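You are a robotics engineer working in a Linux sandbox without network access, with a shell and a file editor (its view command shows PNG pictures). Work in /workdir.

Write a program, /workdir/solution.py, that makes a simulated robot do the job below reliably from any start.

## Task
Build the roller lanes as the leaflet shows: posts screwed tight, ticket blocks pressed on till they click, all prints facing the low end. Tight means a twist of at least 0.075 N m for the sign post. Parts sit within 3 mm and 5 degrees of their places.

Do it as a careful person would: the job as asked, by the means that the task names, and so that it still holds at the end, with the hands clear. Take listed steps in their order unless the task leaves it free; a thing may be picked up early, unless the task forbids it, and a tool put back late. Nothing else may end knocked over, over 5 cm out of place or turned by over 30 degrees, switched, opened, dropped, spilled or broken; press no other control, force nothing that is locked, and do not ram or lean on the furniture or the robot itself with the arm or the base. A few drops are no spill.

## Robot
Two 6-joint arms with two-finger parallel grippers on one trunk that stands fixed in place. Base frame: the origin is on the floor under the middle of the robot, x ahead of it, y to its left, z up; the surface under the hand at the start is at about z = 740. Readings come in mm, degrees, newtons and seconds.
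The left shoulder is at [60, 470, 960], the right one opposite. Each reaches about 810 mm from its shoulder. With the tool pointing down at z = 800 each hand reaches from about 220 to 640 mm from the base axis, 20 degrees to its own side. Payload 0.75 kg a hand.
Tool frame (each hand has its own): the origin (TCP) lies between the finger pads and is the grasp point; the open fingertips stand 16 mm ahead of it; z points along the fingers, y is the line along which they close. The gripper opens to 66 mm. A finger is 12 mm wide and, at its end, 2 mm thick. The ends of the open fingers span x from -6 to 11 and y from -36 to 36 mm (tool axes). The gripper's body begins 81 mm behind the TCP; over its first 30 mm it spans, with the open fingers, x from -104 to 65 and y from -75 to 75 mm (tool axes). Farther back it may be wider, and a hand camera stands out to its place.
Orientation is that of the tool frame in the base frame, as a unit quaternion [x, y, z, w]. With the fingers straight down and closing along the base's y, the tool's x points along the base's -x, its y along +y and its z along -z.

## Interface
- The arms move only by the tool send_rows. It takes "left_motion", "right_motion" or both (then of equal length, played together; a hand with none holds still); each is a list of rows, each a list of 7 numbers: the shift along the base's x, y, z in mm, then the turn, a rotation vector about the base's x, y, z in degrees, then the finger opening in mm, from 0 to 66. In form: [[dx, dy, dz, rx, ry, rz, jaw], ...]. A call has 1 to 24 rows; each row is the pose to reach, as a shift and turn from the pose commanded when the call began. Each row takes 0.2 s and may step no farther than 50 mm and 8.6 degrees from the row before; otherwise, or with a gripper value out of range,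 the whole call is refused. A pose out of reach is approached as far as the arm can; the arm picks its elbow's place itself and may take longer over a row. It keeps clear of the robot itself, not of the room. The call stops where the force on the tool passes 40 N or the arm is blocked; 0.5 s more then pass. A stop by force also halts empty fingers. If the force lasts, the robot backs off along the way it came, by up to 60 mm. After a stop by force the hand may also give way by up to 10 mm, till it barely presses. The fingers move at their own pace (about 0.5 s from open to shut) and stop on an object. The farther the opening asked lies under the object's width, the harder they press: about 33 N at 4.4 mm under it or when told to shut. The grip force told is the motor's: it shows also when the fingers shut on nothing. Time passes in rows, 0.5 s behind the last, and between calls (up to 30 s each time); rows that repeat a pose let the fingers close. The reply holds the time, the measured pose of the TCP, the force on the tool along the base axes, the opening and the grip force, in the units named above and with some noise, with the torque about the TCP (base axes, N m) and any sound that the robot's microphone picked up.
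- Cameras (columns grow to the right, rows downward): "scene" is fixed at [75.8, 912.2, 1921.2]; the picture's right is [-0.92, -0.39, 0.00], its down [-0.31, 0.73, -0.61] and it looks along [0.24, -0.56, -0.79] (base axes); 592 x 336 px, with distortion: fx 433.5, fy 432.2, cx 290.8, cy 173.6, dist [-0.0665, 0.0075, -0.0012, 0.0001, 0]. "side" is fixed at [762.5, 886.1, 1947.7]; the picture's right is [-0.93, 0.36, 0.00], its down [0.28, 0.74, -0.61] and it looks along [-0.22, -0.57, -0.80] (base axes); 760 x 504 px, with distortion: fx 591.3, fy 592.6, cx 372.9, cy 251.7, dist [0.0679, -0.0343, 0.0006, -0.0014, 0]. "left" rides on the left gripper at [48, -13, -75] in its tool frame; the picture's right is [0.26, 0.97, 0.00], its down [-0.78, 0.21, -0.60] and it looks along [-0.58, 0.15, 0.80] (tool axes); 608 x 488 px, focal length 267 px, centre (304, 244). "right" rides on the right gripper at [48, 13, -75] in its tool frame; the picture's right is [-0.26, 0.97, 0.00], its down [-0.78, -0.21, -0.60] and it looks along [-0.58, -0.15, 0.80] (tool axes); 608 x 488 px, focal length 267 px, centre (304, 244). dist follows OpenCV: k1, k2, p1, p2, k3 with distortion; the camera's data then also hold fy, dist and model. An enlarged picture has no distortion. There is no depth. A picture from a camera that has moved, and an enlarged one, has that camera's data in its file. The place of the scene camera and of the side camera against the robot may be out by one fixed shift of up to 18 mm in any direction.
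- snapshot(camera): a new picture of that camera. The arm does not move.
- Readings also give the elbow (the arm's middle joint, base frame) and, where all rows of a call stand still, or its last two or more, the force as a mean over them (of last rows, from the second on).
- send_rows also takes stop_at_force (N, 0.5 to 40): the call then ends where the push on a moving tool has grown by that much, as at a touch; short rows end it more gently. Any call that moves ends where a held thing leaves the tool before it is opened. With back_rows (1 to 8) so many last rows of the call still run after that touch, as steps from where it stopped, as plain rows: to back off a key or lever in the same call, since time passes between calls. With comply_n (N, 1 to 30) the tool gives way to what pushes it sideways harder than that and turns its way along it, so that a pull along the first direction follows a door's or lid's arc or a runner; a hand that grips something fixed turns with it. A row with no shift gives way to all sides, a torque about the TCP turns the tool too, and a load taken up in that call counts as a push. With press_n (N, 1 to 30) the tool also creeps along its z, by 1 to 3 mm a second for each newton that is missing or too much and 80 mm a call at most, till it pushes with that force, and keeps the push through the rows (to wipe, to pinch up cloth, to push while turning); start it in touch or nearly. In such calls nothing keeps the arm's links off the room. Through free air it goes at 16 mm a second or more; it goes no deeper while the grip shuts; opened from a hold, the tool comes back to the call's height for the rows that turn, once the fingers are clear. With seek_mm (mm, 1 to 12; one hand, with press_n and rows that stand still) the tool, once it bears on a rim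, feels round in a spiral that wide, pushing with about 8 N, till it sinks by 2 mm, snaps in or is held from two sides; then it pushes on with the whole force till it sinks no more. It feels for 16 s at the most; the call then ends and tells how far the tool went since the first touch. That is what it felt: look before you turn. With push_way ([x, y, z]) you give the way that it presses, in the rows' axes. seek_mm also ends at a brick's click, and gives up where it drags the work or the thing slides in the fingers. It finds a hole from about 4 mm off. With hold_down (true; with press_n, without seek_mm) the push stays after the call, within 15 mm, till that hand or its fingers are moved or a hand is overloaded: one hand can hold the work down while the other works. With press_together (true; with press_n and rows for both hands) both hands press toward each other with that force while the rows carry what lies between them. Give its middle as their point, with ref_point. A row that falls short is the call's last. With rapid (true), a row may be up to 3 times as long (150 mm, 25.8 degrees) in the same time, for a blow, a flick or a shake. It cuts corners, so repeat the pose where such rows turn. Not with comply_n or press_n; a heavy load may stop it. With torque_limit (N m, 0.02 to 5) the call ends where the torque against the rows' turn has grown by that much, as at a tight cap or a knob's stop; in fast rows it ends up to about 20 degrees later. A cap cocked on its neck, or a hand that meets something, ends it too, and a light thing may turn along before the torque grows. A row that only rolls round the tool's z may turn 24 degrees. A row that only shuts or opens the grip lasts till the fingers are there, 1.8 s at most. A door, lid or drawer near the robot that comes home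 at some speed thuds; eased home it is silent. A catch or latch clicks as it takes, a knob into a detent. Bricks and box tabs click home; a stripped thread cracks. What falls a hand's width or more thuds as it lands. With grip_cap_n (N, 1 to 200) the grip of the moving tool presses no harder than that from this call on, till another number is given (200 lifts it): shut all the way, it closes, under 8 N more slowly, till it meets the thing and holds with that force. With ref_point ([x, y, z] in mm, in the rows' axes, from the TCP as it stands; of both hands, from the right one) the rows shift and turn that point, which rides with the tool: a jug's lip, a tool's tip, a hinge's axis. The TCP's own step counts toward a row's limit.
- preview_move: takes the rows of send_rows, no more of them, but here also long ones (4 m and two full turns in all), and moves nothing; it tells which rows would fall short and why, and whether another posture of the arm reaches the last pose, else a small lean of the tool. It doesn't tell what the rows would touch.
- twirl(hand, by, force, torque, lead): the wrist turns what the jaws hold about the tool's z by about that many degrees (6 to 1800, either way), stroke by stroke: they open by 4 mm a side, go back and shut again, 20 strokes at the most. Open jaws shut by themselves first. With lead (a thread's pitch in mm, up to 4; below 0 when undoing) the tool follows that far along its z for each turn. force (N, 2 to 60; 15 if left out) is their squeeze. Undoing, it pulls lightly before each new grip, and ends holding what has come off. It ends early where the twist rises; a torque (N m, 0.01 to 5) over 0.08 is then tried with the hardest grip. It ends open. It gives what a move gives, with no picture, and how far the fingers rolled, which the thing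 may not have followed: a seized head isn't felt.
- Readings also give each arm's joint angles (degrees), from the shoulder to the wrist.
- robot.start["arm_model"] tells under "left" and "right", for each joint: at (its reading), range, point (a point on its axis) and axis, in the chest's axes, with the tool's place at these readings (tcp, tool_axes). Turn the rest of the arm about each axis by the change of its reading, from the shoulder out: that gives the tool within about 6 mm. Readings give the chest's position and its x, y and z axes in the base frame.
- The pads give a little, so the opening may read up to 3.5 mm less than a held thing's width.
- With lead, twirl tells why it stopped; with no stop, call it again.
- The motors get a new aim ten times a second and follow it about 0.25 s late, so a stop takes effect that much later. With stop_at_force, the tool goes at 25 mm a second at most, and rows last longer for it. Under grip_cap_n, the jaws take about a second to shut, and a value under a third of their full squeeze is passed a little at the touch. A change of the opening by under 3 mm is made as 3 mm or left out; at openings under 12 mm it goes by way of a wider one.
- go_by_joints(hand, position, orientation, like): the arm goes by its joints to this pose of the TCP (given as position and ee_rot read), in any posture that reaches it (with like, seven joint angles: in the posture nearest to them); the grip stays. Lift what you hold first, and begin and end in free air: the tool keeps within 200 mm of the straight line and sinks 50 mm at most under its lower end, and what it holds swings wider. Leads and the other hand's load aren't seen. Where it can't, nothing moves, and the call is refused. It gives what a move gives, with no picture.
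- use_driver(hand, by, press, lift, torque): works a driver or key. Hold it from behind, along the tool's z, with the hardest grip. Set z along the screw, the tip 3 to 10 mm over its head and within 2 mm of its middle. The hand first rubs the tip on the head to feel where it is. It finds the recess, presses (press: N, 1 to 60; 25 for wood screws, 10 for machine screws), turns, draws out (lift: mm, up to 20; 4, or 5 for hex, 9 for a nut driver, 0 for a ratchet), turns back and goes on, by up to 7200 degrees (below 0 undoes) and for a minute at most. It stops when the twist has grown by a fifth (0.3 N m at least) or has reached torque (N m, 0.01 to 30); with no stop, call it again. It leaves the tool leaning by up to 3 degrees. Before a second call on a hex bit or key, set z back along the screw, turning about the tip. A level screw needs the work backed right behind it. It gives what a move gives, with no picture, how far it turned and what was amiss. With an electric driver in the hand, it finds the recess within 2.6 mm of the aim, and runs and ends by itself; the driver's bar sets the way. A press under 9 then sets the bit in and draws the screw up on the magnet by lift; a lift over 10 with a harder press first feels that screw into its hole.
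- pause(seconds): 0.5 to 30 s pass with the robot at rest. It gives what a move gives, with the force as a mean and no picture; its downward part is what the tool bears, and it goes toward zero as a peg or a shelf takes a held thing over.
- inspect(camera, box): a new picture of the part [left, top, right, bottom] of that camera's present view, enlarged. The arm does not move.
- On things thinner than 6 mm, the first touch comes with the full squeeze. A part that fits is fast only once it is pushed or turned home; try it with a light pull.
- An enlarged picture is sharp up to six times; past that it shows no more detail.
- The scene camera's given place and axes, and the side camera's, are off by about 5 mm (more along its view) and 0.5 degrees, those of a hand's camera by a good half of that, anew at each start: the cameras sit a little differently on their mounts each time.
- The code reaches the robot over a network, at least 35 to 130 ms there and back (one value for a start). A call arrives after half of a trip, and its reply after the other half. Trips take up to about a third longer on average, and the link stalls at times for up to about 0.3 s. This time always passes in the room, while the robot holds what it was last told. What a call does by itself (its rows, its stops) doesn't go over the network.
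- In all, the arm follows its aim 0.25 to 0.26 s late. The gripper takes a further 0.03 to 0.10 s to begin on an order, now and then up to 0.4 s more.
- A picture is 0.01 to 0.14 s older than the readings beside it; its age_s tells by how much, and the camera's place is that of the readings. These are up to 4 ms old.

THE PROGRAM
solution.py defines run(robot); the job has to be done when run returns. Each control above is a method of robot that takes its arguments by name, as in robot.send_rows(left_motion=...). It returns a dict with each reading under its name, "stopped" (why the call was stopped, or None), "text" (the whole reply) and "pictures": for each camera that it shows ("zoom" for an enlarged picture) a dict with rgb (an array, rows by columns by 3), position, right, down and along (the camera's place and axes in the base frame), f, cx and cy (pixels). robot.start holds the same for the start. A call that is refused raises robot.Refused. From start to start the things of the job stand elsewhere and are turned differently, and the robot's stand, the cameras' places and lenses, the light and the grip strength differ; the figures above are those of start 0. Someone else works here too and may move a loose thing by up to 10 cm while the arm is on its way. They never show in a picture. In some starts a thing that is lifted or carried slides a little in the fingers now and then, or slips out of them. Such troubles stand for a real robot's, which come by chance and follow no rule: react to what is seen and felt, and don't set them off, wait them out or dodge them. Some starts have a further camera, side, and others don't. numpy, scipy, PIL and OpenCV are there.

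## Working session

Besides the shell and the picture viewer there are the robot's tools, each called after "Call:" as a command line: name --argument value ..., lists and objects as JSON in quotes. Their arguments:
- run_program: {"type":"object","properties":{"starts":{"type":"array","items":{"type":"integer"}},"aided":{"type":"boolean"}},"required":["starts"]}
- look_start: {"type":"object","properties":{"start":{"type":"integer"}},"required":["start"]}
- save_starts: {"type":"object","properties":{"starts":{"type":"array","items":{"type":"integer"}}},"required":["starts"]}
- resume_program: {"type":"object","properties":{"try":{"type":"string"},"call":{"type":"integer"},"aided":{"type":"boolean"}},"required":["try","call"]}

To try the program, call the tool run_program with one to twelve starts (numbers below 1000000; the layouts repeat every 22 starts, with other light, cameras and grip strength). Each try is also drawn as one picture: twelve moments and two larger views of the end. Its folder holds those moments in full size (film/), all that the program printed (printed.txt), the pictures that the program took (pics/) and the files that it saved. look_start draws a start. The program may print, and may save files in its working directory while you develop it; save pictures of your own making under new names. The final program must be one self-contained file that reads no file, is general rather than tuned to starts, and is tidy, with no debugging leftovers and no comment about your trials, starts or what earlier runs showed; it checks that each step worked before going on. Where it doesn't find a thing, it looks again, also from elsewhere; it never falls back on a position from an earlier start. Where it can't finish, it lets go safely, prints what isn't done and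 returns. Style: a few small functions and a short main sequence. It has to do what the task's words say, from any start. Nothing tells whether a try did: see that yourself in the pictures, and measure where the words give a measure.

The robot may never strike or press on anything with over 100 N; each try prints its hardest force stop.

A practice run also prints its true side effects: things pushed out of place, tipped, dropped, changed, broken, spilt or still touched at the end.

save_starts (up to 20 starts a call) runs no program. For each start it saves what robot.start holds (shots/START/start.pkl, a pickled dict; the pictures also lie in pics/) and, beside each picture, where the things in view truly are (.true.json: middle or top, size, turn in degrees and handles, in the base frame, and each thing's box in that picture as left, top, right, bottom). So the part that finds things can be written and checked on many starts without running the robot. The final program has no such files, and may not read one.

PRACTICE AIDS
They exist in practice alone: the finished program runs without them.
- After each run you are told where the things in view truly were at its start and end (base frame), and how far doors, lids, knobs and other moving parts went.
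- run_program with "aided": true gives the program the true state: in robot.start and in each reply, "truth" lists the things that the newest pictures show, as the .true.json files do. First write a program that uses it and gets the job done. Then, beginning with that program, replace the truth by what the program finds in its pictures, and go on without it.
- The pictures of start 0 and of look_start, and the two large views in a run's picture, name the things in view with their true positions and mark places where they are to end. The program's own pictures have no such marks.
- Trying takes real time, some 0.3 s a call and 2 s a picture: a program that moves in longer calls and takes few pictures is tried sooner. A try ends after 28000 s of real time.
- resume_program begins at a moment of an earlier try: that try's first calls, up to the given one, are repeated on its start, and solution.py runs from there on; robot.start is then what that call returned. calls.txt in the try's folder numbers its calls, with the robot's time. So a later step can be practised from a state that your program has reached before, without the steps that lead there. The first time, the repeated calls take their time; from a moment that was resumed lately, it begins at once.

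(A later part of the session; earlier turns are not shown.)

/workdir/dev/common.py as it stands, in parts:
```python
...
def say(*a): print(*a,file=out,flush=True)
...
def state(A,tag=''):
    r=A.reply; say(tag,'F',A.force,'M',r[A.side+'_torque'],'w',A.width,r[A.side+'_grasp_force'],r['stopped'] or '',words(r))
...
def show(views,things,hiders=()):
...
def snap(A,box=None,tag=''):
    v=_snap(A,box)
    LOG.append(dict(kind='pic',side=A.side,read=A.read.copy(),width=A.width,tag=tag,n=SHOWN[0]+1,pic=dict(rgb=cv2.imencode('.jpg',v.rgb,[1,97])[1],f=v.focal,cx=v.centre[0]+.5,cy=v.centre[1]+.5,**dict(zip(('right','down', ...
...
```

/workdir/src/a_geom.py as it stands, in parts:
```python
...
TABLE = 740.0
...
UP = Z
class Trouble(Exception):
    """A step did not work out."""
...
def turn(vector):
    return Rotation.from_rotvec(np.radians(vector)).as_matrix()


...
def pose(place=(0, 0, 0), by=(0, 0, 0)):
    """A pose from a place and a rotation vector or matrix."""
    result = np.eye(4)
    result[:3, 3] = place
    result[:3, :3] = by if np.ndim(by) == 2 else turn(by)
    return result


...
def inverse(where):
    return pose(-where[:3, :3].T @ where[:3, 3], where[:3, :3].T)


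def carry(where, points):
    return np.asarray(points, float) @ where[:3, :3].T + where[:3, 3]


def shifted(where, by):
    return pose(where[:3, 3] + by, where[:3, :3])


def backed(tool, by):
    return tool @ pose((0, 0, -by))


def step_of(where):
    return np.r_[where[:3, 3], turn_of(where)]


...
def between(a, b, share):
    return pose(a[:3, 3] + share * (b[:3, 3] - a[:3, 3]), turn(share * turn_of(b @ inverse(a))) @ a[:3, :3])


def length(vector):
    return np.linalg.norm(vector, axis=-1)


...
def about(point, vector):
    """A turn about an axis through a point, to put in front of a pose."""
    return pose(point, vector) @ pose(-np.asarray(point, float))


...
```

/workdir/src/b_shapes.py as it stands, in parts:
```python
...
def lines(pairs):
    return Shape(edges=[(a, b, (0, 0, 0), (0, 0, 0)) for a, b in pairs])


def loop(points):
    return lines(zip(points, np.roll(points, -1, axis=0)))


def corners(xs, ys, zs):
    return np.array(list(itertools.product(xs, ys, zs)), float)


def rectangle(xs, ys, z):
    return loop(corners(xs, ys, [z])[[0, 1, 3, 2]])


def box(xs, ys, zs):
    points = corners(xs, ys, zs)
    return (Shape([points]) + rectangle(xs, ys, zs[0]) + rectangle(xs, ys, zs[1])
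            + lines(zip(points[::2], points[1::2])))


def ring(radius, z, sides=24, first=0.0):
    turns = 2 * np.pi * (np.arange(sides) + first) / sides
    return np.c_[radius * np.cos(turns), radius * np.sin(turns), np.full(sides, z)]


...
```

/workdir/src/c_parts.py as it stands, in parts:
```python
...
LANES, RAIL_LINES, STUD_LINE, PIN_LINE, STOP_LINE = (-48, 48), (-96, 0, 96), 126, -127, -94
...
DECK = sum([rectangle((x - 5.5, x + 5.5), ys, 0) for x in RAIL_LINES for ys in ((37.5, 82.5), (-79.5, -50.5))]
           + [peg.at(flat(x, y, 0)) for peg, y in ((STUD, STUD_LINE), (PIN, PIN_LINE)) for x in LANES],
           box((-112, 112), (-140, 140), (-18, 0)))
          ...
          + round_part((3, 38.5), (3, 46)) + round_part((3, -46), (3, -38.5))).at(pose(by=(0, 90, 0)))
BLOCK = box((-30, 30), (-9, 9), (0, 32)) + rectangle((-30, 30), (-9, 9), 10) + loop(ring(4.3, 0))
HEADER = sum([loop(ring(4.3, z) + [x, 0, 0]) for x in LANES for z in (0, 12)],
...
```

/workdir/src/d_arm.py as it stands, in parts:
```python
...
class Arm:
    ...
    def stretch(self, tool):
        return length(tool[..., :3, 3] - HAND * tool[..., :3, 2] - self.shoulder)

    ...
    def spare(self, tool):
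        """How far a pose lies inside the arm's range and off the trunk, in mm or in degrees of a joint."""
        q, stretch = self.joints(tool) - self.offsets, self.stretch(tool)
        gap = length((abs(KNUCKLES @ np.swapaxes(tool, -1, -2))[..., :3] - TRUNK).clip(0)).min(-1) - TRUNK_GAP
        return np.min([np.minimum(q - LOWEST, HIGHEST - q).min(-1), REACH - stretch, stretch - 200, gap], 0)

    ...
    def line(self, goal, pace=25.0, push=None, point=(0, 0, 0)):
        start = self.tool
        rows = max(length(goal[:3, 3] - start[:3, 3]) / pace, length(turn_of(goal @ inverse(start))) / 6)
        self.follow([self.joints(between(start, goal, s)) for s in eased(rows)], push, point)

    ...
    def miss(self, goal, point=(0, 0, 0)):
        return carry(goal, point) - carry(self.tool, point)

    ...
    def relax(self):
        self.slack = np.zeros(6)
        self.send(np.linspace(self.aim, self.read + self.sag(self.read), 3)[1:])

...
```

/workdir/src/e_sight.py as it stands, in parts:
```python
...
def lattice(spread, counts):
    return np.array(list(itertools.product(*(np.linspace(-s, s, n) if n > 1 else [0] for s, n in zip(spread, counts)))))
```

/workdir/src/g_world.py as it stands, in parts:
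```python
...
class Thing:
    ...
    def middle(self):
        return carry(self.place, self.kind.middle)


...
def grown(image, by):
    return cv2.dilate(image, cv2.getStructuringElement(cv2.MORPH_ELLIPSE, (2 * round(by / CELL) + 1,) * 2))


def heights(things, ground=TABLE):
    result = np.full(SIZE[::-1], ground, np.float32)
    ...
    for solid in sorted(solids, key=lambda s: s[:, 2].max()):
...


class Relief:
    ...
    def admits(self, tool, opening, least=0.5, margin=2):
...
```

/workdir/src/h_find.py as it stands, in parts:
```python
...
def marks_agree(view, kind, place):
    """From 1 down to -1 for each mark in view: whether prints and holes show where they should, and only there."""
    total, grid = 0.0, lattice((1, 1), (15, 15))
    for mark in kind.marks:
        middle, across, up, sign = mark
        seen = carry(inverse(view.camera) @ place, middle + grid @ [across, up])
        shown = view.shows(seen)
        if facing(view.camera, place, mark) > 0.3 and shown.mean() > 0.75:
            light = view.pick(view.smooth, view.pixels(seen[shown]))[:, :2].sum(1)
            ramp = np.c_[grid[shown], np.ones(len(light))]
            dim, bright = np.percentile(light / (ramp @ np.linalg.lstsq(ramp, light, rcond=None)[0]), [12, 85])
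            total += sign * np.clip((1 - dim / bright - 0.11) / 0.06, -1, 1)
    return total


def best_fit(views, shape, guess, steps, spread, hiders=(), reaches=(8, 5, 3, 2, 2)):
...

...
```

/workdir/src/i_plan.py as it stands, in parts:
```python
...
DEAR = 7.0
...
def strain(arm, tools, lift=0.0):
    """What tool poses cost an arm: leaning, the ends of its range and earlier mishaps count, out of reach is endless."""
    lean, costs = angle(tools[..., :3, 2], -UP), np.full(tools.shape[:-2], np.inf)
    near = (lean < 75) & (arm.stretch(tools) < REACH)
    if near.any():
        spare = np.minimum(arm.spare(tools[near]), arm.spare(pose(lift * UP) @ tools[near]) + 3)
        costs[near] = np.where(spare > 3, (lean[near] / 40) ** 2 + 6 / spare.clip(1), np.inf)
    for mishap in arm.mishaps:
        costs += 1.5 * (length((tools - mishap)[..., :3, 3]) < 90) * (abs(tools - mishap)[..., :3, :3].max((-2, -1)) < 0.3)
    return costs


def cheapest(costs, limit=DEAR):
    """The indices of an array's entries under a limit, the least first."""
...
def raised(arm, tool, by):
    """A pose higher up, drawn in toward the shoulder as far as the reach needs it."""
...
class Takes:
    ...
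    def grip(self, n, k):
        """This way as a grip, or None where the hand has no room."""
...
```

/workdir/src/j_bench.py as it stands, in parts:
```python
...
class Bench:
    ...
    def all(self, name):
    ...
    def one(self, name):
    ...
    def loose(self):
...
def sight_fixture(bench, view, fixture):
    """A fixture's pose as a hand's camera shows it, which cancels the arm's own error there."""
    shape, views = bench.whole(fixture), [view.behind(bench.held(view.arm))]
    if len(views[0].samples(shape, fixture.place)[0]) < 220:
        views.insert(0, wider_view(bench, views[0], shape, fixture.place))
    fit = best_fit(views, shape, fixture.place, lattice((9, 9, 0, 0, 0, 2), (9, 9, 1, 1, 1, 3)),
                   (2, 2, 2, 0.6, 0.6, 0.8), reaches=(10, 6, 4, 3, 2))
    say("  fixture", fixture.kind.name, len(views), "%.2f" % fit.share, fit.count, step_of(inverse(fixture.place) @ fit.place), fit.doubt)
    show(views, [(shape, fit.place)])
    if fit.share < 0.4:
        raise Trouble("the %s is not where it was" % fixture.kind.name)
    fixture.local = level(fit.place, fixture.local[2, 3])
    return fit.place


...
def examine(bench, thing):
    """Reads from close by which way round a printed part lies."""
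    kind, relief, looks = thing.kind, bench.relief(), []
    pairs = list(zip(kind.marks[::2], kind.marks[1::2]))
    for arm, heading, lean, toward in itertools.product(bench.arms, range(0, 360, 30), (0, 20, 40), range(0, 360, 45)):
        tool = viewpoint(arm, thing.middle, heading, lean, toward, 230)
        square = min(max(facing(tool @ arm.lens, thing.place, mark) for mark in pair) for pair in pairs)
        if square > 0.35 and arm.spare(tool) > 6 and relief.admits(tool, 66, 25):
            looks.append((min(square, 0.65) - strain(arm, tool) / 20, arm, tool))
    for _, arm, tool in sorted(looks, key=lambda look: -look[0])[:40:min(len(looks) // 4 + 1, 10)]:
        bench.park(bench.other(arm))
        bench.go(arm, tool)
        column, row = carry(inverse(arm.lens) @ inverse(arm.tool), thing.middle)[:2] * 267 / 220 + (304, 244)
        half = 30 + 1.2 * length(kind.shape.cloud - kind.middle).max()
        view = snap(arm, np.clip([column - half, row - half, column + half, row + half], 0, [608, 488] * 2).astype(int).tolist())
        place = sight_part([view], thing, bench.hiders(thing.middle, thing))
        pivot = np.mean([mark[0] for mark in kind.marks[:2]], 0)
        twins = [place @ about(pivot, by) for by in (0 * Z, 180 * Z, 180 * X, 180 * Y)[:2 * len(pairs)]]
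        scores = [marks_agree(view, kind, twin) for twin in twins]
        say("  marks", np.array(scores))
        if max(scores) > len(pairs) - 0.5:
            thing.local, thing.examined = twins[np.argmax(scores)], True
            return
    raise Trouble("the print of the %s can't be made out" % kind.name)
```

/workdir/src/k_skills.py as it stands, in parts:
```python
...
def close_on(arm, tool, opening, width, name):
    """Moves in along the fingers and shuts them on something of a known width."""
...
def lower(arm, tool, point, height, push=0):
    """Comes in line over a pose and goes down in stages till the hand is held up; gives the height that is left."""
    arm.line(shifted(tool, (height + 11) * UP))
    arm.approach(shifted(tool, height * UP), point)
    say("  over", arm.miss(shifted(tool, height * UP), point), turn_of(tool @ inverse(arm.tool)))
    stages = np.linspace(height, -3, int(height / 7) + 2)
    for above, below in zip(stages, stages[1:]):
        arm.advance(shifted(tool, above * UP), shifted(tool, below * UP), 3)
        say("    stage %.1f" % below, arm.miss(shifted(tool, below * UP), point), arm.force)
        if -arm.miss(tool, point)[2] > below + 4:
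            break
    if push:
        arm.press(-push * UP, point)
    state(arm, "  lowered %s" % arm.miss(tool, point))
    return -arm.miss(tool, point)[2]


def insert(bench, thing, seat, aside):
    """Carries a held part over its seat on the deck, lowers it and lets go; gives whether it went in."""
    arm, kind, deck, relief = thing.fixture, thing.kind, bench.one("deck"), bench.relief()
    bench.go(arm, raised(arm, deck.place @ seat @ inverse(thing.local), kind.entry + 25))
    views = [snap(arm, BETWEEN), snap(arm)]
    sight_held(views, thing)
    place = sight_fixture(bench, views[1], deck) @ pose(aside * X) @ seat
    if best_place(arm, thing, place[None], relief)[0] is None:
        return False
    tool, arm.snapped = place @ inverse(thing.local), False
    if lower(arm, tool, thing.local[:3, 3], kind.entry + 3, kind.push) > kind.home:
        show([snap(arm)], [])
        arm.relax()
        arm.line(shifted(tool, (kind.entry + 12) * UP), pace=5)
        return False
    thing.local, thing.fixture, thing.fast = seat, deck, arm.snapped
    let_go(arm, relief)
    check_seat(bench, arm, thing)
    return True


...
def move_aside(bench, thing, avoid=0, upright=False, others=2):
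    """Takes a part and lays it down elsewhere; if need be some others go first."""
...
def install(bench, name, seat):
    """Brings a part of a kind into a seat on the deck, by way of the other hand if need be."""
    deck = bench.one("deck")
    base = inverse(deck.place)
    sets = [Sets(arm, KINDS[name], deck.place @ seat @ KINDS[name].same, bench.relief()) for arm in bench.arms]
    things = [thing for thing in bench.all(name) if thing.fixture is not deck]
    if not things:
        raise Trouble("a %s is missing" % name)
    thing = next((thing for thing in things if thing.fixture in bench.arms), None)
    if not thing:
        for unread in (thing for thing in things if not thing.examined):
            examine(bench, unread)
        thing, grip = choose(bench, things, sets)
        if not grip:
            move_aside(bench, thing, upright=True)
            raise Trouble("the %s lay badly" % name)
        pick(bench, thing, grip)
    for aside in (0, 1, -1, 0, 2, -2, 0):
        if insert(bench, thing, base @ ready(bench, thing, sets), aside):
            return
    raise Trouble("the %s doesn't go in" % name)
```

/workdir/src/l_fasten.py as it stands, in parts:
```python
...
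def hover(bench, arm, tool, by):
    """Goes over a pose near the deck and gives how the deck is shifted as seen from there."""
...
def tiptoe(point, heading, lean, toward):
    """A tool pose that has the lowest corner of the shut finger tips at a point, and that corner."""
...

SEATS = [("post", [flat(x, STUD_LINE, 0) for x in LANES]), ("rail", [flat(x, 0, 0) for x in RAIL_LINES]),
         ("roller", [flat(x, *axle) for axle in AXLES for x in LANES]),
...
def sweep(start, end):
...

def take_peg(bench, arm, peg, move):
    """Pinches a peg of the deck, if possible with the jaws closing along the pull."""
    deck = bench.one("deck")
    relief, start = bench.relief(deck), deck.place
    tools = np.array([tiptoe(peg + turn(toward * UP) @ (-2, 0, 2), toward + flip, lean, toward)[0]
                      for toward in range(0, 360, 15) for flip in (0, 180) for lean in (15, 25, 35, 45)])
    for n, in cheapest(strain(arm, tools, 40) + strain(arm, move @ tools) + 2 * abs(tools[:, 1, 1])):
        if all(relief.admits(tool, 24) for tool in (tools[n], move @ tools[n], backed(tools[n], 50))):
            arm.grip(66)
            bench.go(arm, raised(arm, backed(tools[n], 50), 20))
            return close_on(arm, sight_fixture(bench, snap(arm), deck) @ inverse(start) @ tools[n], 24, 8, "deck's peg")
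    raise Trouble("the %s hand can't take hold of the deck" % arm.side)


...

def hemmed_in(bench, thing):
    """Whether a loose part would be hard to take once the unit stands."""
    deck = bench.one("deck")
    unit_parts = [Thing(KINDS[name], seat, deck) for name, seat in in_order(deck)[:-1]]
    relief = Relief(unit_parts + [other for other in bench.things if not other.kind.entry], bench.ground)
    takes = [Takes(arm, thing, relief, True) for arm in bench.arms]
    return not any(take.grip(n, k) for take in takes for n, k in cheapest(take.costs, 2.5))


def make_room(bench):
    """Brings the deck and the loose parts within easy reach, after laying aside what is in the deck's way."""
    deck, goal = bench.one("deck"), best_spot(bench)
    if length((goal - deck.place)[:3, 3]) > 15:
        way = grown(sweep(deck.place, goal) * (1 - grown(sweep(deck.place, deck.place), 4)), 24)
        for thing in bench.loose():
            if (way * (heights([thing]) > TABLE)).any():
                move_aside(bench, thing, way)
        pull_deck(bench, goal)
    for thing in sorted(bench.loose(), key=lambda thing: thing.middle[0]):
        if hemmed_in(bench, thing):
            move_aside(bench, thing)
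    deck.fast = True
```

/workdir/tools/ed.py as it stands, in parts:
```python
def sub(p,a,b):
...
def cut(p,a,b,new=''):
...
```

```bash
cd /workdir/tools && cat t51.py t52.py | head -70; grep -n "TROUBLE\|DONE\|GAVE" ../runs/031*/out.txt | cut -c1-200
```

```text
from lr import *
for s,n in((0,171),(11,117),(7,113),(15,120),(15,121),(17,131)):
    d,B,L=load(31,s); before(d,B,n); v=views(B,L,n)[0]; t=B.one('header'); k=t.kind
    place=sight_part([v],t,[]); grid=lattice((1,1),(15,15))
    for twin in (place,place@about((0,-12,0),180*Z)):
        f=Fit([v],t.shape,twin,(3,3,2,1,1,2),(5,3,2)); row=[s,n,f.count,round(f.share,2)]
        for m in k.marks:
            if facing(v.camera,twin,m)>.3:
                seen=carry(inverse(v.camera)@twin,m[0]+grid@[m[1],m[2]]); sh=v.shows(seen); c=v.pick(v.smooth,v.pixels(seen[sh])); light=c[:,:2].sum(1)
                row+=[m[3],np.percentile(light,[12,50,85,92]).round(),v.pick(v.colours['white'],v.pixels(seen[sh])).mean().round(2), np.percentile(c[:,0]/c[:,2],[50,85,92])]
        print(*row)
from lr import *
d,B,L=load(31,0); before(d,B,110); V=views(B,L,110); k=KINDS['orange block']
g=pose([0,-6.33,26.78],[-110.4,110.4,29.58]); tool=V[0].tool
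def mk(x=27.8,z0=2,z1=8.5,z2=30):
    return box((-30,30),(-9,9),(0,32))+loop([(-x,-9,z0),(x,-9,z0),(x,-9,z2),(-x,-9,z2)])+lines([((-x,-9,z1),(x,-9,z1))])
shape=mk().at(inverse(g))
f=best_fit(V,shape,tool,lattice((10,0,6,0,14,0),(17,1,7,1,23,1)),(3,.6,3,.8,4,.8),reaches=(10,6,4,3,2,2)); print(f.count,f.share,step_of(inverse(tool)@f.place))
im=rectify(V[0],f.place@inverse(g),1,-9,(-36,36),(-5,37),k=12,gamma=1,step=10)
cv2.imwrite('../tmp/m.jpg',im)
../runs/031_start0/out.txt:284:TROUBLE the roller is not where it was [('build', 1826), ('install', 1552), ('pick', 1360), ('sight_part', 1279)]
../runs/031_start0/out.txt:597:TROUBLE the orange block doesn't go in [('build', 1826), ('install', 1556)]
../runs/031_start0/out.txt:680:TROUBLE the orange block doesn't go in [('build', 1826), ('install', 1556)]
../runs/031_start0/out.txt:803:DONE troubles 3
../runs/031_start11/out.txt:609:DONE troubles 0
../runs/031_start12/out.txt:48:TROUBLE something is in the way to the deck's peg [('build', 1819), ('make_room', 1765), ('pull_deck', 1725), ('take_peg', 1715), ('close_on', 1343)]
../runs/031_start12/out.txt:79:TROUBLE the left arm was stopped: stopped in row 3 (left hand): the arm was blocked (arm near the other arm); the commanded pose is now the measured one [('build', 1819)
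../runs/031_start12/out.txt:131:TROUBLE the fingers missed the deck's peg [('build', 1819), ('make_room', 1765), ('pull_deck', 1725), ('take_peg', 1715), ('close_on', 1347)]
../runs/031_start12/out.txt:135:GAVE UP
../runs/031_start15/out.txt:638:DONE troubles 0
../runs/031_start17/out.txt:605:TROUBLE the stop doesn't go in [('build', 1826), ('install', 1556)]
../runs/031_start17/out.txt:681:DONE troubles 1
../runs/031_start19/out.txt:25:TROUBLE something is in the way to the deck's peg [('build', 1819), ('make_room', 1765), ('pull_deck', 1725), ('take_peg', 1715), ('close_on', 1343)]
../runs/031_start19/out.txt:55:TROUBLE something is in the way to the deck's peg [('build', 1819), ('make_room', 1765), ('pull_deck', 1725), ('take_peg', 1715), ('close_on', 1343)]
../runs/031_start19/out.txt:88:TROUBLE something is in the way to the deck's peg [('build', 1819), ('make_room', 1765), ('pull_deck', 1725), ('take_peg', 1715), ('close_on', 1343)]
../runs/031_start19/out.txt:92:GAVE UP
../runs/031_start2/out.txt:28:TROUBLE something is in the way to the deck's peg [('build', 1819), ('make_room', 1765), ('pull_deck', 1725), ('take_peg', 1715), ('close_on', 1343)]
../runs/031_start2/out.txt:33:TROUBLE the left arm was stopped: stopped in row 4 (left hand): the arm was blocked (hand on the other arm); the commanded pose is now the measured one [('look_over', 179
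../runs/031_start2/out.txt:40:TROUBLE the left arm was stopped: stopped in row 4 (left hand): the arm was blocked (hand on the other arm); the commanded pose is now the measured one [('look_over', 179
../runs/031_start2/out.txt:44:GAVE UP
../runs/031_start3/out.txt:22:TROUBLE the right arm was stopped: stopped in row 6 (right hand): the force on the tool passed its limit at 40 N (the readings are from after the stop) (hand on the other
../runs/031_start3/out.txt:30:TROUBLE the left arm was stopped: stopped in row 4 (left hand): the arm was blocked (hand on the other arm); the commanded pose is now the measured one [('look_over', 179
../runs/031_start3/out.txt:37:TROUBLE the left arm was stopped: stopped in row 4 (left hand): the arm was blocked (hand on the other arm); the commanded pose is now the measured one [('look_over', 179
../runs/031_start3/out.txt:41:GAVE UP
../runs/031_start5/out.txt:33:TROUBLE the right arm was stopped: stopped in row 4 (right hand): the force on the tool passed its limit at 40 N (the readings are from after the stop) (hand on the other
../runs/031_start5/out.txt:41:TROUBLE the left arm was stopped: stopped in row 4 (left hand): the arm was blocked (hand on the other arm); the commanded pose is now the measured one [('look_over', 179
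../runs/031_start5/out.txt:48:TROUBLE the left arm was stopped: stopped in row 4 (left hand): the arm was blocked (hand on the other arm); the commanded pose is now the measured one [('look_over', 179
../runs/031_start5/out.txt:52:GAVE UP
../runs/031_start7/out.txt:594:DONE troubles 0
../runs/031_start9/out.txt:34:TROUBLE the right arm was stopped: stopped in row 1 (left hand): the held thing left the tool; the commanded pose is now the measured one [('build', 1819), ('make_room', 
../runs/031_start9/out.txt:57:TROUBLE the right arm was stopped: stopped in row 4 (right hand): the force on the tool passed its limit at 40 N (the readings are from after the stop) (hand on the other
../runs/031_start9/out.txt:65:TROUBLE the left arm was stopped: stopped in row 4 (left hand): the arm was blocked (hand on the other arm); the commanded pose is now the measured one [('look_over', 179
../runs/031_start9/out.txt:69:GAVE UP
```

```bash
cd /workdir && grep -n -B8 -A22 "pull \[" runs/031_start11/out.txt | cut -c1-200 | head -60; cat tools/stats.py
```

```text
26-  fixture deck 2 0.95 312 [-0.64 -0.8   0.42 -0.03  0.15 -0.03] [0.19 0.12 0.29 0.17 0.12 0.08]
27-    [s002]
28-  at grip [ 0.12 -0.43  0.04]
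29-  shut F [ 1.1 -0.9  2.8] M [-0.01, 0.16, -0.02] w 7.4 33.4  
30-  fixture deck 2 0.88 262 [-0.17  1.08 -0.1  -0.25  0.02  0.22] [0.13 0.07 0.47 0.29 0.15 0.05]
31-    [s003]
32-  at grip [ 0.69 -0.63 -0.1 ]
33-  shut F [-5.  -5.8  4.3] M [-0.13, 0.05, 0.05] w 7.7 33.2  
34:  pull [-2.85  1.09  0.28] [-0.71  0.27  0.  ] F [14.9 -9.9 -4.7] M [0.15, 0.24, 0.09] w 7.4 32.5  
35:  pull [-3.97  1.55 -0.32] [-0.99  0.39  0.  ] F [13.7 11.3 -3.4] M [-0.02, 0.04, 0.07] w 7.7 32.9  
36:  pull [-2.76  1.73  1.42] [-1.4   0.71  0.  ] F [12.7 -6.7 -4.7] M [-0.19, -0.14, -0.08] w 7.4 33.3  
37:  pull [-5.17  2.49  0.31] [-2.29  1.01  0.  ] F [15.6 11.2 -4.7] M [-0.13, -0.03, -0.02] w 7.7 33.2  
38:  pull [-0.48  0.82  3.04] [-1.52  0.91  0.  ] F [10.6 -6.8 -6.3] M [-0.1, -0.11, -0.03] w 7.4 32.4  
39:  pull [-4.03  2.23  1.95] [-3.29  1.57  0.  ] F [15.8 10.2 -5.7] M [-0.12, 0.0, 0.04] w 7.7 33.0  
40:  pull [-0.04 -0.13  3.13] [-1.54  0.88  0.  ] F [11.4 -6.4 -5.1] M [0.03, 0.08, -0.03] w 7.4 32.4  
41:  pull [-2.1   1.28  3.45] [-3.82  1.89  0.  ] F [10.3  5.  -5. ] M [0.19, -0.3, -0.07] w 7.7 33.6  
42-  CENSUS 16 [('roller', [449.0, 646.0, 751.0], 'deck', [-30.0, 542.0, -10.0], -141.0, 0, 9)]
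43-== call 130 clock 219.2 real 434 deck
44-plan post [ 510.59 -318.15  815.5 ] 5.5 right [0 0] [ -0.29  -0.08  98.49 173.26  22.81 -30.55]
45-  fixture holder 1 0.90 694 [ 0.74  0.46  1.33 -0.01  0.03  0.07] [0.07 0.13 0.16 0.05 0.05 0.03]
46-    [s004]
47-  at grip [ 0.52  0.64 -0.35]
48-  shut F [-3.  -0.7  2.2] M [-0.09, 0.08, 0.02] w 13.4 33.0  
49-  lifted F [-0.4 -0.6 -5.3] M [0.04, -0.23, -0.07] w 13.4 33.4  
50-hand over inf 2.830176147194707 [270.   -15.   985.   -85.83 148.67  54.13] [  -5.99   -1.61   45.94 -156.29  -20.58  -72.88]
51-  part post 0.84 62 [ 2.74 -1.1  -2.83  0.25  1.01 -0.54] [0.89 0.39 0.8  0.37 1.46 2.6 ]
52-    [s005]
53-  at grip [ 0.34 -0.05  0.49]
54-  shut F [-0.2  1.8  2.4] M [0.12, 0.12, -0.18] w 13.4 32.2  
55-  has it F [-0.2  1.8  2.4] M [0.12, 0.12, -0.18] w 13.4 32.2  
56-insert left 1.7
57-  held post 0.79 122 [ 1.53  0.28 -3.4   0.08  1.47 -0.01] [0.05 0.09 0.09 0.54 0.06 0.46]
58-    [s006]
59-  fixture deck 2 0.93 124 [-1.47 -0.58  0.19  0.02 -0.03  0.32] [0.16 0.19 0.28 0.14 0.23 0.09]
60-    [s007]
61-  over [-0.33  0.23 -0.05] [-0.39  0.03 -0.02]
62-    stage 8.7 [-1.1   0.69 -2.25] [-4.1  3.9  5. ]
63-    stage 2.8 [-3.18  0.87 -7.44] [-7.4  7.6  9.5]
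import sys,glob,re,numpy as np
np.set_printoptions(precision=2,suppress=True,linewidth=200)
tag=sys.argv[1]; D={}
for f in sum((sorted(glob.glob('/workdir/runs/%03d_*/out.txt'%int(r))) for r in sys.argv[2:]),[]):
    for l in open(f):
        m=re.match(r'  %s ([a-z ]+?) (?:\d )?(\d\.\d\d) (\d+) \[(.*?)\]'%tag,l)
        if m: D.setdefault(m[1],[]).append([float(m[2]),int(m[3]),*map(float,m[4].split())])
for k,v in D.items():
    v=np.array(v); print('%-13s n=%d share'%(k,len(v)),np.percentile(v[:,0],[0,10,50]),'count',np.percentile(v[:,1],[0,10,50]),'max|step|',abs(v[:,2:]).max(0),'p90',np.percentile(abs(v[:,2:]),90,axis=0))
```

```bash
cd /workdir/tools && for k in seat fixture held part; do echo "-- $k"; python3 stats.py $k 29 31; done
```

```text
-- seat
post          n=28 share [0.58 0.63 0.85] count [42.  48.  61.5] max|step| [0.7  0.78 2.42 0.59 1.3  0.37] p90 [0.31 0.43 2.21 0.49 0.74 0.19]
rail          n=21 share [0.75 0.82 0.87] count [177. 186. 243.] max|step| [0.76 1.11 1.99 1.01 1.24 0.36] p90 [0.28 0.39 1.03 0.37 0.42 0.24]
roller        n=49 share [0.75 0.82 0.89] count [56.  58.8 73. ] max|step| [1.84 1.2  3.49 0.46 2.39 2.29] p90 [1.49 0.85 2.56 0.37 1.1  0.46]
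yellow block  n=6 share [0.81 0.83 0.88] count [76. 78. 88.] max|step| [0.63 1.17 1.53 1.03 0.31 3.19] p90 [0.47 1.13 1.33 0.96 0.29 2.68]
orange block  n=6 share [0.63 0.73 0.91] count [68.  74.5 87. ] max|step| [1.01 1.49 3.03 1.27 1.13 1.35] p90 [0.69 1.27 2.31 1.15 0.93 1.35]
stop          n=12 share [0.74 0.75 0.85] count [ 99.  104.7 134. ] max|step| [0.35 0.68 2.49 1.07 0.73 0.31] p90 [0.31 0.67 2.25 0.85 0.68 0.18]
header        n=6 share [0.59 0.64 0.78] count [70.  75.5 95. ] max|step| [0.56 2.51 4.5  2.81 0.93 0.22] p90 [0.48 2.46 3.96 2.6  0.84 0.2 ]
-- fixture
holder        n=47 share [0.76 0.84 0.88] count [200.  288.8 449. ] max|step| [2.75 2.18 2.41 0.65 0.41 0.86] p90 [1.07 1.06 1.8  0.31 0.3  0.17]
deck          n=346 share [0.57 0.69 0.8 ] count [ 32.  212.  367.5] max|step| [3.9  4.8  4.97 1.07 0.91 2.37] p90 [1.13 1.22 1.71 0.55 0.41 0.29]
-- held
post          n=18 share [0.75 0.76 0.88] count [ 68.  119.9 182.5] max|step| [1.53 1.3  3.4  0.66 2.02 0.39] p90 [1.12 1.06 1.83 0.6  1.36 0.32]
rail          n=24 share [0.61 0.65 0.77] count [293.  304.3 390.5] max|step| [1.18 1.97 1.17 1.44 2.49 0.96] p90 [1.05 0.94 0.66 0.81 1.17 0.44]
roller        n=66 share [0.42 0.61 0.84] count [ 70.  167.5 246. ] max|step| [8.94 2.16 9.22 0.76 5.14 1.5 ] p90 [1.32 1.12 1.75 0.35 3.78 0.62]
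orange block  n=26 share [0.73 0.75 0.8 ] count [113.  187.5 284.5] max|step| [2.71 1.1  3.11 0.91 4.21 1.11] p90 [0.95 0.47 1.6  0.59 2.38 0.6 ]
yellow block  n=12 share [0.6  0.6  0.78] count [ 68.   69.1 130. ] max|step| [3.66 1.32 8.07 1.71 7.71 3.61] p90 [2.42 1.09 7.04 1.3  4.29 3.38]
stop          n=24 share [0.47 0.76 0.84] count [ 94.  196.9 230. ] max|step| [ 1.27  1.48 11.96  1.94  2.24  1.11] p90 [0.92 0.93 2.95 0.71 1.78 0.33]
header        n=11 share [0.67 0.67 0.76] count [ 93.  98. 230.] max|step| [7.33 1.57 9.73 0.95 8.85 1.78] p90 [6.92 0.54 5.09 0.55 3.15 0.5 ]
-- part
rail          n=6 share [0.77 0.79 0.85] count [210.  212.  240.5] max|step| [1.65 3.36 2.3  1.72 2.58 0.72] p90 [1.26 3.09 1.65 1.27 1.86 0.53]
roller        n=64 share [0.11 0.81 0.87] count [11. 77. 88.] max|step| [ 4.11 10.36  4.01  0.34  4.19  4.7 ] p90 [1.7  1.76 2.84 0.22 1.34 2.12]
orange block  n=21 share [0.74 0.78 0.93] count [75. 77. 95.] max|step| [2.27 4.86 4.52 6.45 2.17 2.15] p90 [1.89 3.52 3.35 1.34 0.84 1.24]
post          n=5 share [0.67 0.7  0.79] count [54.  57.2 63. ] max|step| [3.33 1.78 2.83 0.54 1.01 0.57] p90 [3.26 1.73 2.53 0.42 0.95 0.56]
yellow block  n=20 share [0.68 0.8  0.9 ] count [54.  70.2 93. ] max|step| [2.87 6.68 6.37 2.68 0.81 7.11] p90 [1.8  4.3  4.64 1.95 0.66 3.  ]
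header        n=22 share [0.43 0.58 0.74] count [ 72.  88. 150.] max|step| [ 8.79 11.36  4.06  4.91  2.28 10.36] p90 [7.24 3.02 3.49 3.   1.11 0.94]
stop          n=2 share [0.73 0.74 0.78] count [71.  74.2 87. ] max|step| [2.24 2.45 2.17 1.71 0.12 0.62] p90 [2.13 2.37 1.97 1.54 0.11 0.58]
```

```bash
cd /workdir/tools && grep -n "seat header" -A1 ../runs/031_start{0,11,7,15,17}/out.txt | cut -c1-170; grep -c . ../runs/031_start{7,15,17}/out.txt; grep "^== call" ../runs/031_start15/out.txt | tail -1; tail -3 ../runs/031_start18/out.txt; ls ../runs/031_start18; cat ../runs/031_start18/printed.txt | tail -5
```

```text
../runs/031_start0/out.txt:799:  seat header 0.59 70 [-0.   -2.42 -4.5  -2.39 -0.13 -0.17] [0.96 0.33 2.49 0.46 1.64 0.17]
../runs/031_start0/out.txt-800-    [s177]
--
../runs/031_start11/out.txt:605:  seat header 0.69 104 [-0.02 -2.51 -3.42 -2.81  0.76 -0.03] [0.88 0.18 1.59 0.26 1.57 0.13]
../runs/031_start11/out.txt-606-    [s123]
--
../runs/031_start7/out.txt:590:  seat header 0.75 130 [-0.41 -0.04  0.82 -0.1   0.93 -0.22] [0.56 0.17 1.63 0.27 0.97 0.12]
../runs/031_start7/out.txt-591-    [s124]
--
../runs/031_start15/out.txt:634:  seat header 0.88 81 [0.24 0.22 1.3  1.04 0.4  0.17] [0.83 0.17 0.49 0.25 0.21 0.1 ]
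../runs/031_start15/out.txt-635-    [s129]
--
../runs/031_start17/out.txt:677:  seat header 0.88 86 [ 0.12  0.46 -0.55  0.79  0.33 -0.05] [0.93 0.18 0.62 0.22 0.36 0.09]
../runs/031_start17/out.txt-678-    [s137]
../runs/031_start7/out.txt:594
../runs/031_start15/out.txt:638
../runs/031_start17/out.txt:681
== call 1120 clock 2000.2 real 2313 header
  flip 4647 4162 [0.96 0.97 0.96 0.97 0.95 0.96 0.95 0.86 0.98 0.95 0.96 0.96 0.97 0.97 0.94 0.94 0.94 0.97 0.97 0.97]
calls.txt
film
film.png
out.txt
pics
printed.txt
solution.py
```

```bash
cd /workdir/tools && cat > e80.py <<'EOF'
from ed import *
# 1 marks
sub('src/h_find.py',"""            dim, bright = np.percentile(light / (ramp @ np.linalg.lstsq(ramp, light, rcond=None)[0]), [12, 85])
            total += sign * np.clip((1 - dim / bright - 0.11) / 0.06, -1, 1)""",
"""            share, faint = (50, 0.45) if kind.name == "header" else (12, 0.11)
            dim, bright = np.percentile(light / (ramp @ np.linalg.lstsq(ramp, light, rcond=None)[0]), [share, 85])
            total += sign * np.clip(1.8 * ((1 - dim / bright) / faint - 1), -1, 1)""")
sub('src/j_bench.py',"if max(scores) > len(pairs) - 0.5:","if max(scores) > max(len(pairs) - 0.5, sorted(scores)[-2] + 1):")
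# 2 label
sub('src/c_parts.py',"BLOCK = box((-30, 30), (-9, 9), (0, 32)) + rectangle((-30, 30), (-9, 9), 10) + loop(ring(4.3, 0))",
"""LABEL = (loop([(-27.4, -9, 1.8), (27.4, -9, 1.8), (27.4, -9, 30), (-27.4, -9, 30)])
         + lines([((-27.4, -9, 10.4), (-7.2, -9, 10.4)), ((-7.2, -9, 8.4), (27.4, -9, 8.4))]))
SEAM = corners((-30, 30), (-9, 9), [10])[[0, 1, 3, 2]]
BLOCK = box((-30, 30), (-9, 9), (0, 32)) + LABEL + lines(zip(SEAM, SEAM[1:])) + loop(ring(4.3, 0))""")
# 3 lower, strain
sub('src/k_skills.py',"""        if -arm.miss(tool, point)[2] > below + 4:
            break""","""        if -arm.miss(tool, point)[2] > below + (4 if arm.force[2] > 5 else 9):
            break""")
sub('src/i_plan.py',"""        costs[near] = np.where(spare > 3, (lean[near] / 40) ** 2 + 6 / spare.clip(1), np.inf)""",
"""        far = (arm.stretch(tools[near]) - 560).clip(0)
        costs[near] = np.where(spare > 3, (lean[near] / 40) ** 2 + (far / 40) ** 2 + 6 / spare.clip(1), np.inf)""")
sub('src/i_plan.py',"costs += 1.5 * (length","costs += 2.5 * (length")
# 4 asides
sub('src/k_skills.py',"pose(aside * X) @ seat","pose((*aside, 0)) @ seat")
sub('src/k_skills.py',"for aside in (0, 1, -1, 0, 2, -2, 0):","for aside in ((0, 0), (1, 0), (-1, 0), (0, 2), (0, -2), (2, 0), (-2, 0)):")
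# 5 pull
cut('src/l_fasten.py',"def take_peg(","def hemmed_in(",'''def take_peg(bench, peg, by):
    """Pinches a peg of the deck, if possible with the jaws closing along the pull; gives the arm that has it."""
    deck = bench.one("deck")
    relief = bench.relief(deck)
    tools = np.array([tiptoe(carry(deck.place, peg) + turn(toward * UP) @ (-2, 0, 2), toward + flip, lean, toward)[0]
                      for toward in range(0, 360, 15) for flip in (0, 180) for lean in (15, 25, 35, 45)])
    costs = [strain(arm, tools, 40) + strain(arm, pose(by) @ tools) + 2 * abs(tools[:, 1, 1]) for arm in bench.arms]
    for side, n in cheapest(np.array(costs), 2 * DEAR):
        if all(relief.admits(tool, 24) for tool in (tools[n], shifted(tools[n], by), backed(tools[n], 50))):
            arm = bench.arms[side]
            close_on(arm, hover(bench, arm, backed(tools[n], 35), 20) @ tools[n], 24, 8, "deck's peg")
            return arm
    raise Trouble("no hand can take hold of the deck")


def dragged(deck, peg, by):
    """Where the deck comes to lie when a peg is drawn along the table: it trails like a cart."""
    for _ in range(4):
        lever = deck[:3, :3] @ peg
        swing = np.degrees(np.cross(lever, by / 4) / (DECK_GYRATION ** 2 + lever @ lever))
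        deck = shifted(about(carry(deck, peg), swing) @ deck, by / 4)
    return deck


def astray(deck, goal):
    return length(carry(deck - goal, DECK.solids[0])).mean()


def pull_deck(bench, goal):
    """Draws the deck a hand's width toward a pose, by the near peg that suits this best."""
    deck, pull = bench.one("deck"), np.zeros(3)
    stage = between(deck.place, goal, 1 / np.ceil(astray(deck.place, goal) / 45))
    pegs = sorted(corners(LANES, (STUD_LINE, PIN_LINE), [0]), key=lambda peg: carry(deck.place, peg)[0])[:2]
    peg, by = min(itertools.product(pegs, lattice((48, 48, 0), (25, 25, 1))),
                  key=lambda way: astray(dragged(deck.place, *way), stage))
    arm = take_peg(bench, peg, by)
    start = arm.tool
    for share in (0.25, 0.5, 0.75, 1, 1, 1, 1, 1):
        tool = shifted(start, share * by)
        if length(arm.miss(tool)[:2]) > 3:
            arm.line(tool, 5, pull)
            pull += 0.4 * arm.miss(tool) * [1, 1, 0]
            state(arm, "  pull %s %s" % (arm.miss(tool), pull))
    arm.relax()
    deck.local = dragged(deck.place, peg, -arm.miss(start) * [1, 1, 0])
    arm.grip(24)
    arm.line(backed(arm.tool, 50), pace=10)
    arm.grip(66)
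    arm.line(raised(arm, arm.tool, 70))
    sight_fixture(bench, snap(arm), deck)
    say("  pulled", peg, by, step_of(deck.place), astray(deck.place, goal))


''')
cut('src/l_fasten.py',"    if length((goal - deck.place)[:3, 3]) > 15:","    for thing in sorted(bench.loose(), key=lambda thing: thing.middle[0])",'''    way = grown(sweep(deck.place, goal) * (1 - grown(sweep(deck.place, deck.place), 4)), 24)
    for thing in bench.loose():
        if (way * (heights([thing]) > TABLE)).any():
            move_aside(bench, thing, way)
    for _ in range(5):
        if astray(deck.place, goal) > 14:
            pull_deck(bench, goal)
''')
sub('src/l_fasten.py','SEATS = [','DECK_GYRATION = 110\nSEATS = [')
cut('src/j_bench.py',"    fit = best_fit(views, shape, fixture.place, lattice((9, 9","    show(views, [(shape, fit.place)])",'''    for reach, counts in (((9, 9, 0, 0, 0, 2), (9, 9, 1, 1, 1, 3)), ((21, 21, 0, 0, 0, 7), (17, 17, 1, 1, 1, 9))):
        fit = best_fit(views, shape, fixture.place, lattice(reach, counts), (2, 2, 2, 0.6, 0.6, 0.8), reaches=(10, 6, 4, 3, 2))
        say("  fixture", fixture.kind.name, len(views), "%.2f" % fit.share, fit.count, step_of(inverse(fixture.place) @ fit.place), fit.doubt)
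        if fit.share > 0.65:
            break
''')
EOF
python3 e80.py && cd .. && ./build.sh dev/common.py && cat tools/dry.py | grep -n "pull\|effort"; sed -n '/^def hover/,/^def tiptoe/p' src/l_fasten.py
```

```text
40:Arm.effort=lambda a,*k:np.zeros(6)
def hover(bench, arm, tool, by):
    """Goes over a pose near the deck and gives how the deck is shifted as seen from there."""
    deck = bench.one("deck")
    before = deck.place
    bench.park(bench.other(arm))
    arm.grip(66)
    bench.go(arm, raised(arm, backed(tool, 15), by))
    return sight_fixture(bench, snap(arm), deck) @ inverse(before)


def tiptoe(point, heading, lean, toward):
```

```bash
cd /workdir/tools && for s in 0 7 11 15 17; do echo "start $s"; grep "held" -A1 ../runs/031_start$s/out.txt | grep -v "^--" | paste - - | python3 -c "
import sys,re
for l in sys.stdin:
    m=re.search(r'held (.*?) (\d\.\d\d) (\d+) \[(.*?)\].*?(\[s\d+\])?\s*$',l)
    if m:
        v=list(map(float,m[4].split()))
        if abs(v[0])>3.5 or abs(v[2])>3.5 or abs(v[4])>5: print('  ',m[1],m[2],m[3],v,m[5])
"; done; python3 ss.py 31:17 300 59 62 126 127
```

```text
start 0
   header 0.78 93 [0.76, -0.53, 5.09, -0.04, 1.33, 0.5] [s005]
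   header 0.73 194 [4.27, -0.54, -9.73, 0.26, 3.15, 0.24] [s174]
start 7
   roller 0.88 246 [-8.94, 1.0, 3.75, -0.76, -4.22, -1.43] [s063]
   yellow block 0.82 181 [-2.5, 0.02, 7.37, -1.14, 0.59, 0.74] [s090]
start 11
   header 0.67 182 [-7.33, -0.14, 4.28, 0.95, -1.0, 0.47] [s120]
start 15
start 17
   roller 0.86 230 [1.72, -0.38, 0.13, 0.21, -5.14, 0.0] None
   roller 0.50 131 [2.42, 0.08, -9.22, -0.01, 1.88, -0.2] [s059]
   yellow block 0.75 186 [-3.66, -0.1, 8.07, 1.71, -0.8, 0.64] None
   stop 0.47 94 [0.92, 1.48, -6.55, 1.94, 0.1, -1.11] None
   stop 0.63 132 [-0.19, -0.19, -11.96, -0.62, 0.24, -0.32] [s127]
```

View /workdir/tmp/m.jpg

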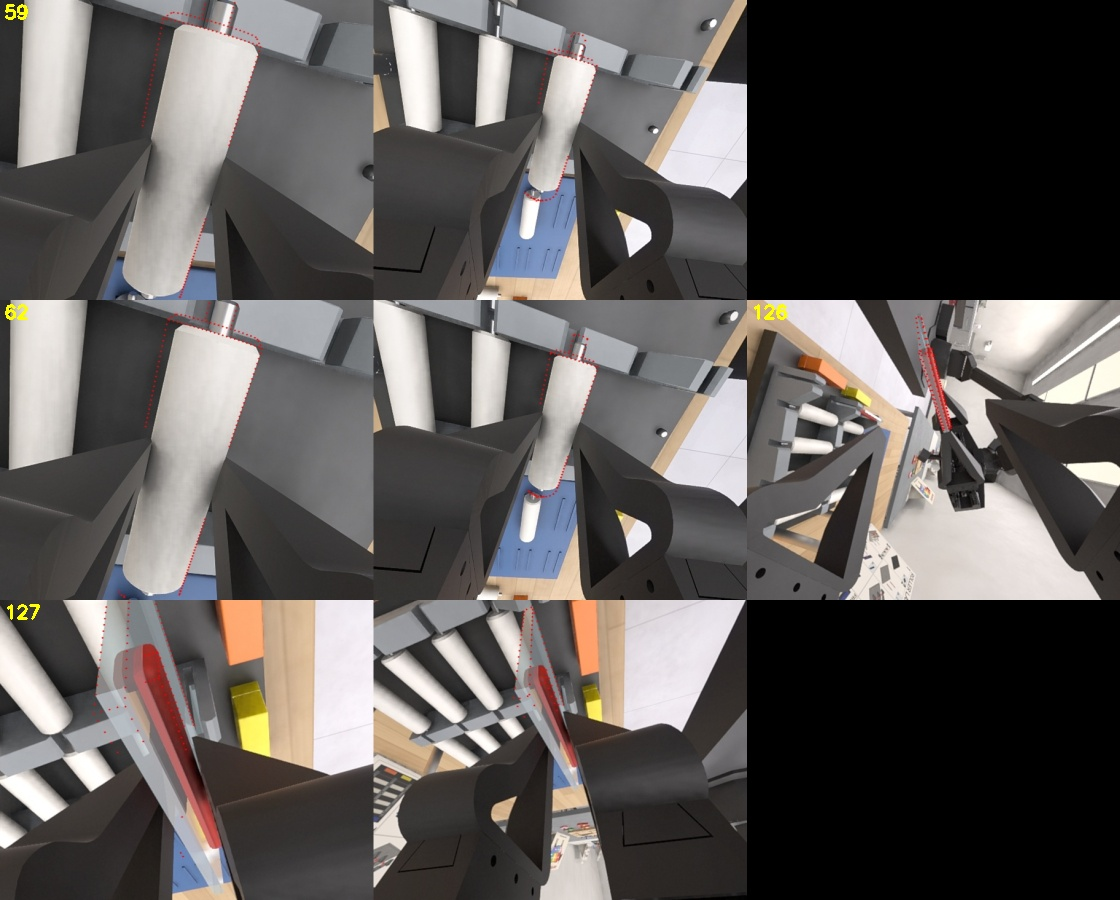

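```bash
cd /workdir/tools && awk '/s054\]/{p=1} p{print} /s064\]/{exit}' ../runs/031_start17/out.txt | grep -v stage | cut -c1-170; echo ....; awk '/s108\]/{p=1} p{print} /s130\]/{exit}' ../runs/031_start17/out.txt | grep -v "stage\|fixture\|^    \[s\|over \[" | cut -c1-170
```

```text
    [s054]
  fixture deck 1 0.74 459 [-0.71 -0.05  1.04  0.15  0.05  0.12] [0.04 0.05 0.09 0.06 0.05 0.02]
    [s055]
  over [-0.15 -0.29 -0.35] [-0.27  0.11 -0.13]
  lowered [-0.12  1.2  -0.5 ] F [ 7.4 -5.3 10.9] M [0.26, 0.17, -0.01] w 20.4 32.5  
  fixture deck 1 0.79 664 [ 0.3  -0.01  0.58  0.19  0.03 -0.03] [0.04 0.06 0.08 0.06 0.05 0.02]
    [s056]
  seat roller 0.92 81 [-1.01 -0.58  1.62 -0.34  0.19  0.33] [0.12 0.1  0.64 1.96 1.12 0.23]
    [s057]
  AUDIT deck [-2.97  0.1   0.    0.    0.   -0.02] [('roller', [49.0, 36.0, 29.0], 181.0, 86), ('roller', [-48.0, 36.0, 29.0], 180.0, 4), ('roller', [-48.0, 84.0, 34.0], 
== call 646 clock 1257.2 real 1395 roller
plan roller [653.99 469.8  750.49] 1.0 left [0 0] [ -4.11   0.     8.92 179.32   0.    15.69]
  part roller 0.92 89 [-0.23 -0.62  2.94  0.2  -0.13 -1.14] [0.1  0.08 0.47 1.48 0.92 0.18]
    [s058]
  at grip [-2.96  0.08 -3.36]
  shut F [ 7.4 -0.4  6.3] M [0.0, 0.26, 0.09] w 20.4 33.1  
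  lifted F [15.9 -1.  -4.5] M [0.02, -0.22, -0.09] w 20.4 32.8  
insert left 0.2
  held roller 0.61 182 [ 0.1   1.74 -1.92 -0.5   4.9  -0.98] [0.04 0.16 0.16 0.74 0.25 0.15]
  held roller 0.50 131 [ 2.42  0.08 -9.22 -0.01  1.88 -0.2 ] [0.04 0.17 0.28 0.76 0.44 0.17]
    [s059]
  fixture deck 1 0.75 395 [-0.25  0.18  2.28  0.58  0.19 -0.06] [0.06 0.04 0.08 0.06 0.09 0.03]
    [s060]
  over [-0.29  0.22  0.38] [-0.24 -0.04  0.04]
  lowered [ -1.94   0.69 -10.36] F [1.  1.3 8.3] M [0.16, 0.18, 0.03] w 20.4 33.0  
    [s061]
insert left 0.2
  held roller 0.57 161 [-1.42 -0.14 -0.41 -0.03  2.37  0.12] [0.05 0.07 0.23 0.79 0.25 0.14]
  held roller 0.51 136 [-0.45  0.56  2.64 -0.11  0.88  0.49] [0.07 0.07 0.25 0.79 0.35 0.15]
    [s062]
  fixture deck 1 0.79 409 [ 0.32 -0.47  1.36  0.57  0.08 -0.08] [0.06 0.04 0.08 0.06 0.08 0.03]
    [s063]
  over [-0.55 -0.24  0.66] [-0.2   0.05 -0.06]
  lowered [-2.38  2.05 -8.57] F [-1.7  2.2 15.8] M [0.23, 0.1, 0.07] w 20.4 32.9  
  fixture deck 1 0.74 529 [0.17 0.3  1.48 0.55 0.16 0.2 ] [0.05 0.04 0.1  0.06 0.09 0.03]
    [s064]
....
insert right 1.1
  held stop 0.90 231 [ 0.54  0.04 -0.17  0.1  -0.52 -0.03] [0.09 0.07 0.43 0.05 0.45 0.09]
  lowered [  0.47  -1.85 -32.16] F [-2.4 -6.3 -0.8] M [0.1, -0.09, -0.07] w 7.8 33.4  
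insert right 0.8
  held stop 0.92 229 [-0.43  0.16 -1.25  0.12  0.38 -0.28] [0.09 0.07 0.42 0.05 0.49 0.1 ]
  lowered [  0.26  -1.31 -43.73] F [ 8.4 16.3 -0.4] M [-0.24, 0.04, -0.05] w 7.8 32.8  
insert right 0.9
  held stop 0.90 231 [ 0.12  0.03 -0.32 -0.1  -1.77 -0.13] [0.07 0.06 0.37 0.05 0.33 0.09]
  lowered [ -0.42  -3.49 -15.15] F [5.3 7.8 6.1] M [-0.06, 0.11, 0.0] w 7.8 33.0  
insert right 0.5
  held stop 0.92 229 [-0.12  0.04 -0.07  0.38  1.52  0.16] [0.07 0.07 0.42 0.05 0.58 0.11]
  lowered [ -0.76  -1.05 -51.44] F [ 8.1 14.4  0.5] M [-0.19, 0.08, -0.02] w 7.8 33.2  
insert right 0.8
  held stop 0.90 225 [ 0.31 -0.13  0.58 -0.15  1.34  0.17] [0.09 0.07 0.4  0.05 0.41 0.09]
TROUBLE the stop doesn't go in [('build', 1826), ('install', 1556)]
  CENSUS 16 []
  locate deck [0.94]
  locate mat [1.16]
  locate holder [1.18]
  locate header [0.9]
  CENSUS 16 []
== call 1126 clock 2136.4 real 2515 stock
hand over inf 3.5703824095582997 [350.   -15.   985.   -70.46 -83.97 -27.24] [ 44.     2.5   30.    69.28 -69.28 -69.28]
  part stop 0.83 71 [ 2.24  2.45 -2.17  0.06 -0.   -0.18] [0.6  0.25 0.69 0.24 0.33 0.36]
  at grip [1.01 1.23 1.82]
  shut F [-2.1  3.1  1.7] M [-0.05, 0.04, 0.01] w 58.8 33.1  
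  has it F [-2.1  3.1  1.7] M [-0.05, 0.04, 0.01] w 58.8 33.1  
hand over inf 1.0823556346453214 [350.    15.   985.   111.34  40.52 -65.95] [ -0.04   0.    49.43   0.   160.     0.  ]
  part stop 0.73 103 [ 1.17  1.62  0.12 -1.71 -0.12 -0.62] [1.16 1.86 0.53 0.33 0.41 0.89]
  at grip [0.86 0.61 1.77]
  shut F [-3.5 -2.5  1.5] M [-0.01, -0.09, 0.01] w 8.0 32.3  
  has it F [-3.5 -2.5  1.5] M [-0.01, -0.09, 0.01] w 8.0 32.3  
insert right 0.5
  held stop 0.47 94 [ 0.92  1.48 -6.55  1.94  0.1  -1.11] [0.58 0.15 1.1  0.09 1.52 0.2 ]
  held stop 0.63 132 [ -0.19  -0.19 -11.96  -0.62   0.24  -0.32] [0.08 0.12 0.45 0.07 0.23 0.15]
  lowered [ 0.56 -2.73 -7.49] F [ 1.3 -1.3 14.7] M [-0.31, 0.18, 0.01] w 7.8 33.0  
  seat stop 0.91 153 [-0.05  0.03  0.66  0.02  0.18 -0.12] [0.76 0.14 0.85 0.16 0.52 0.12]
```

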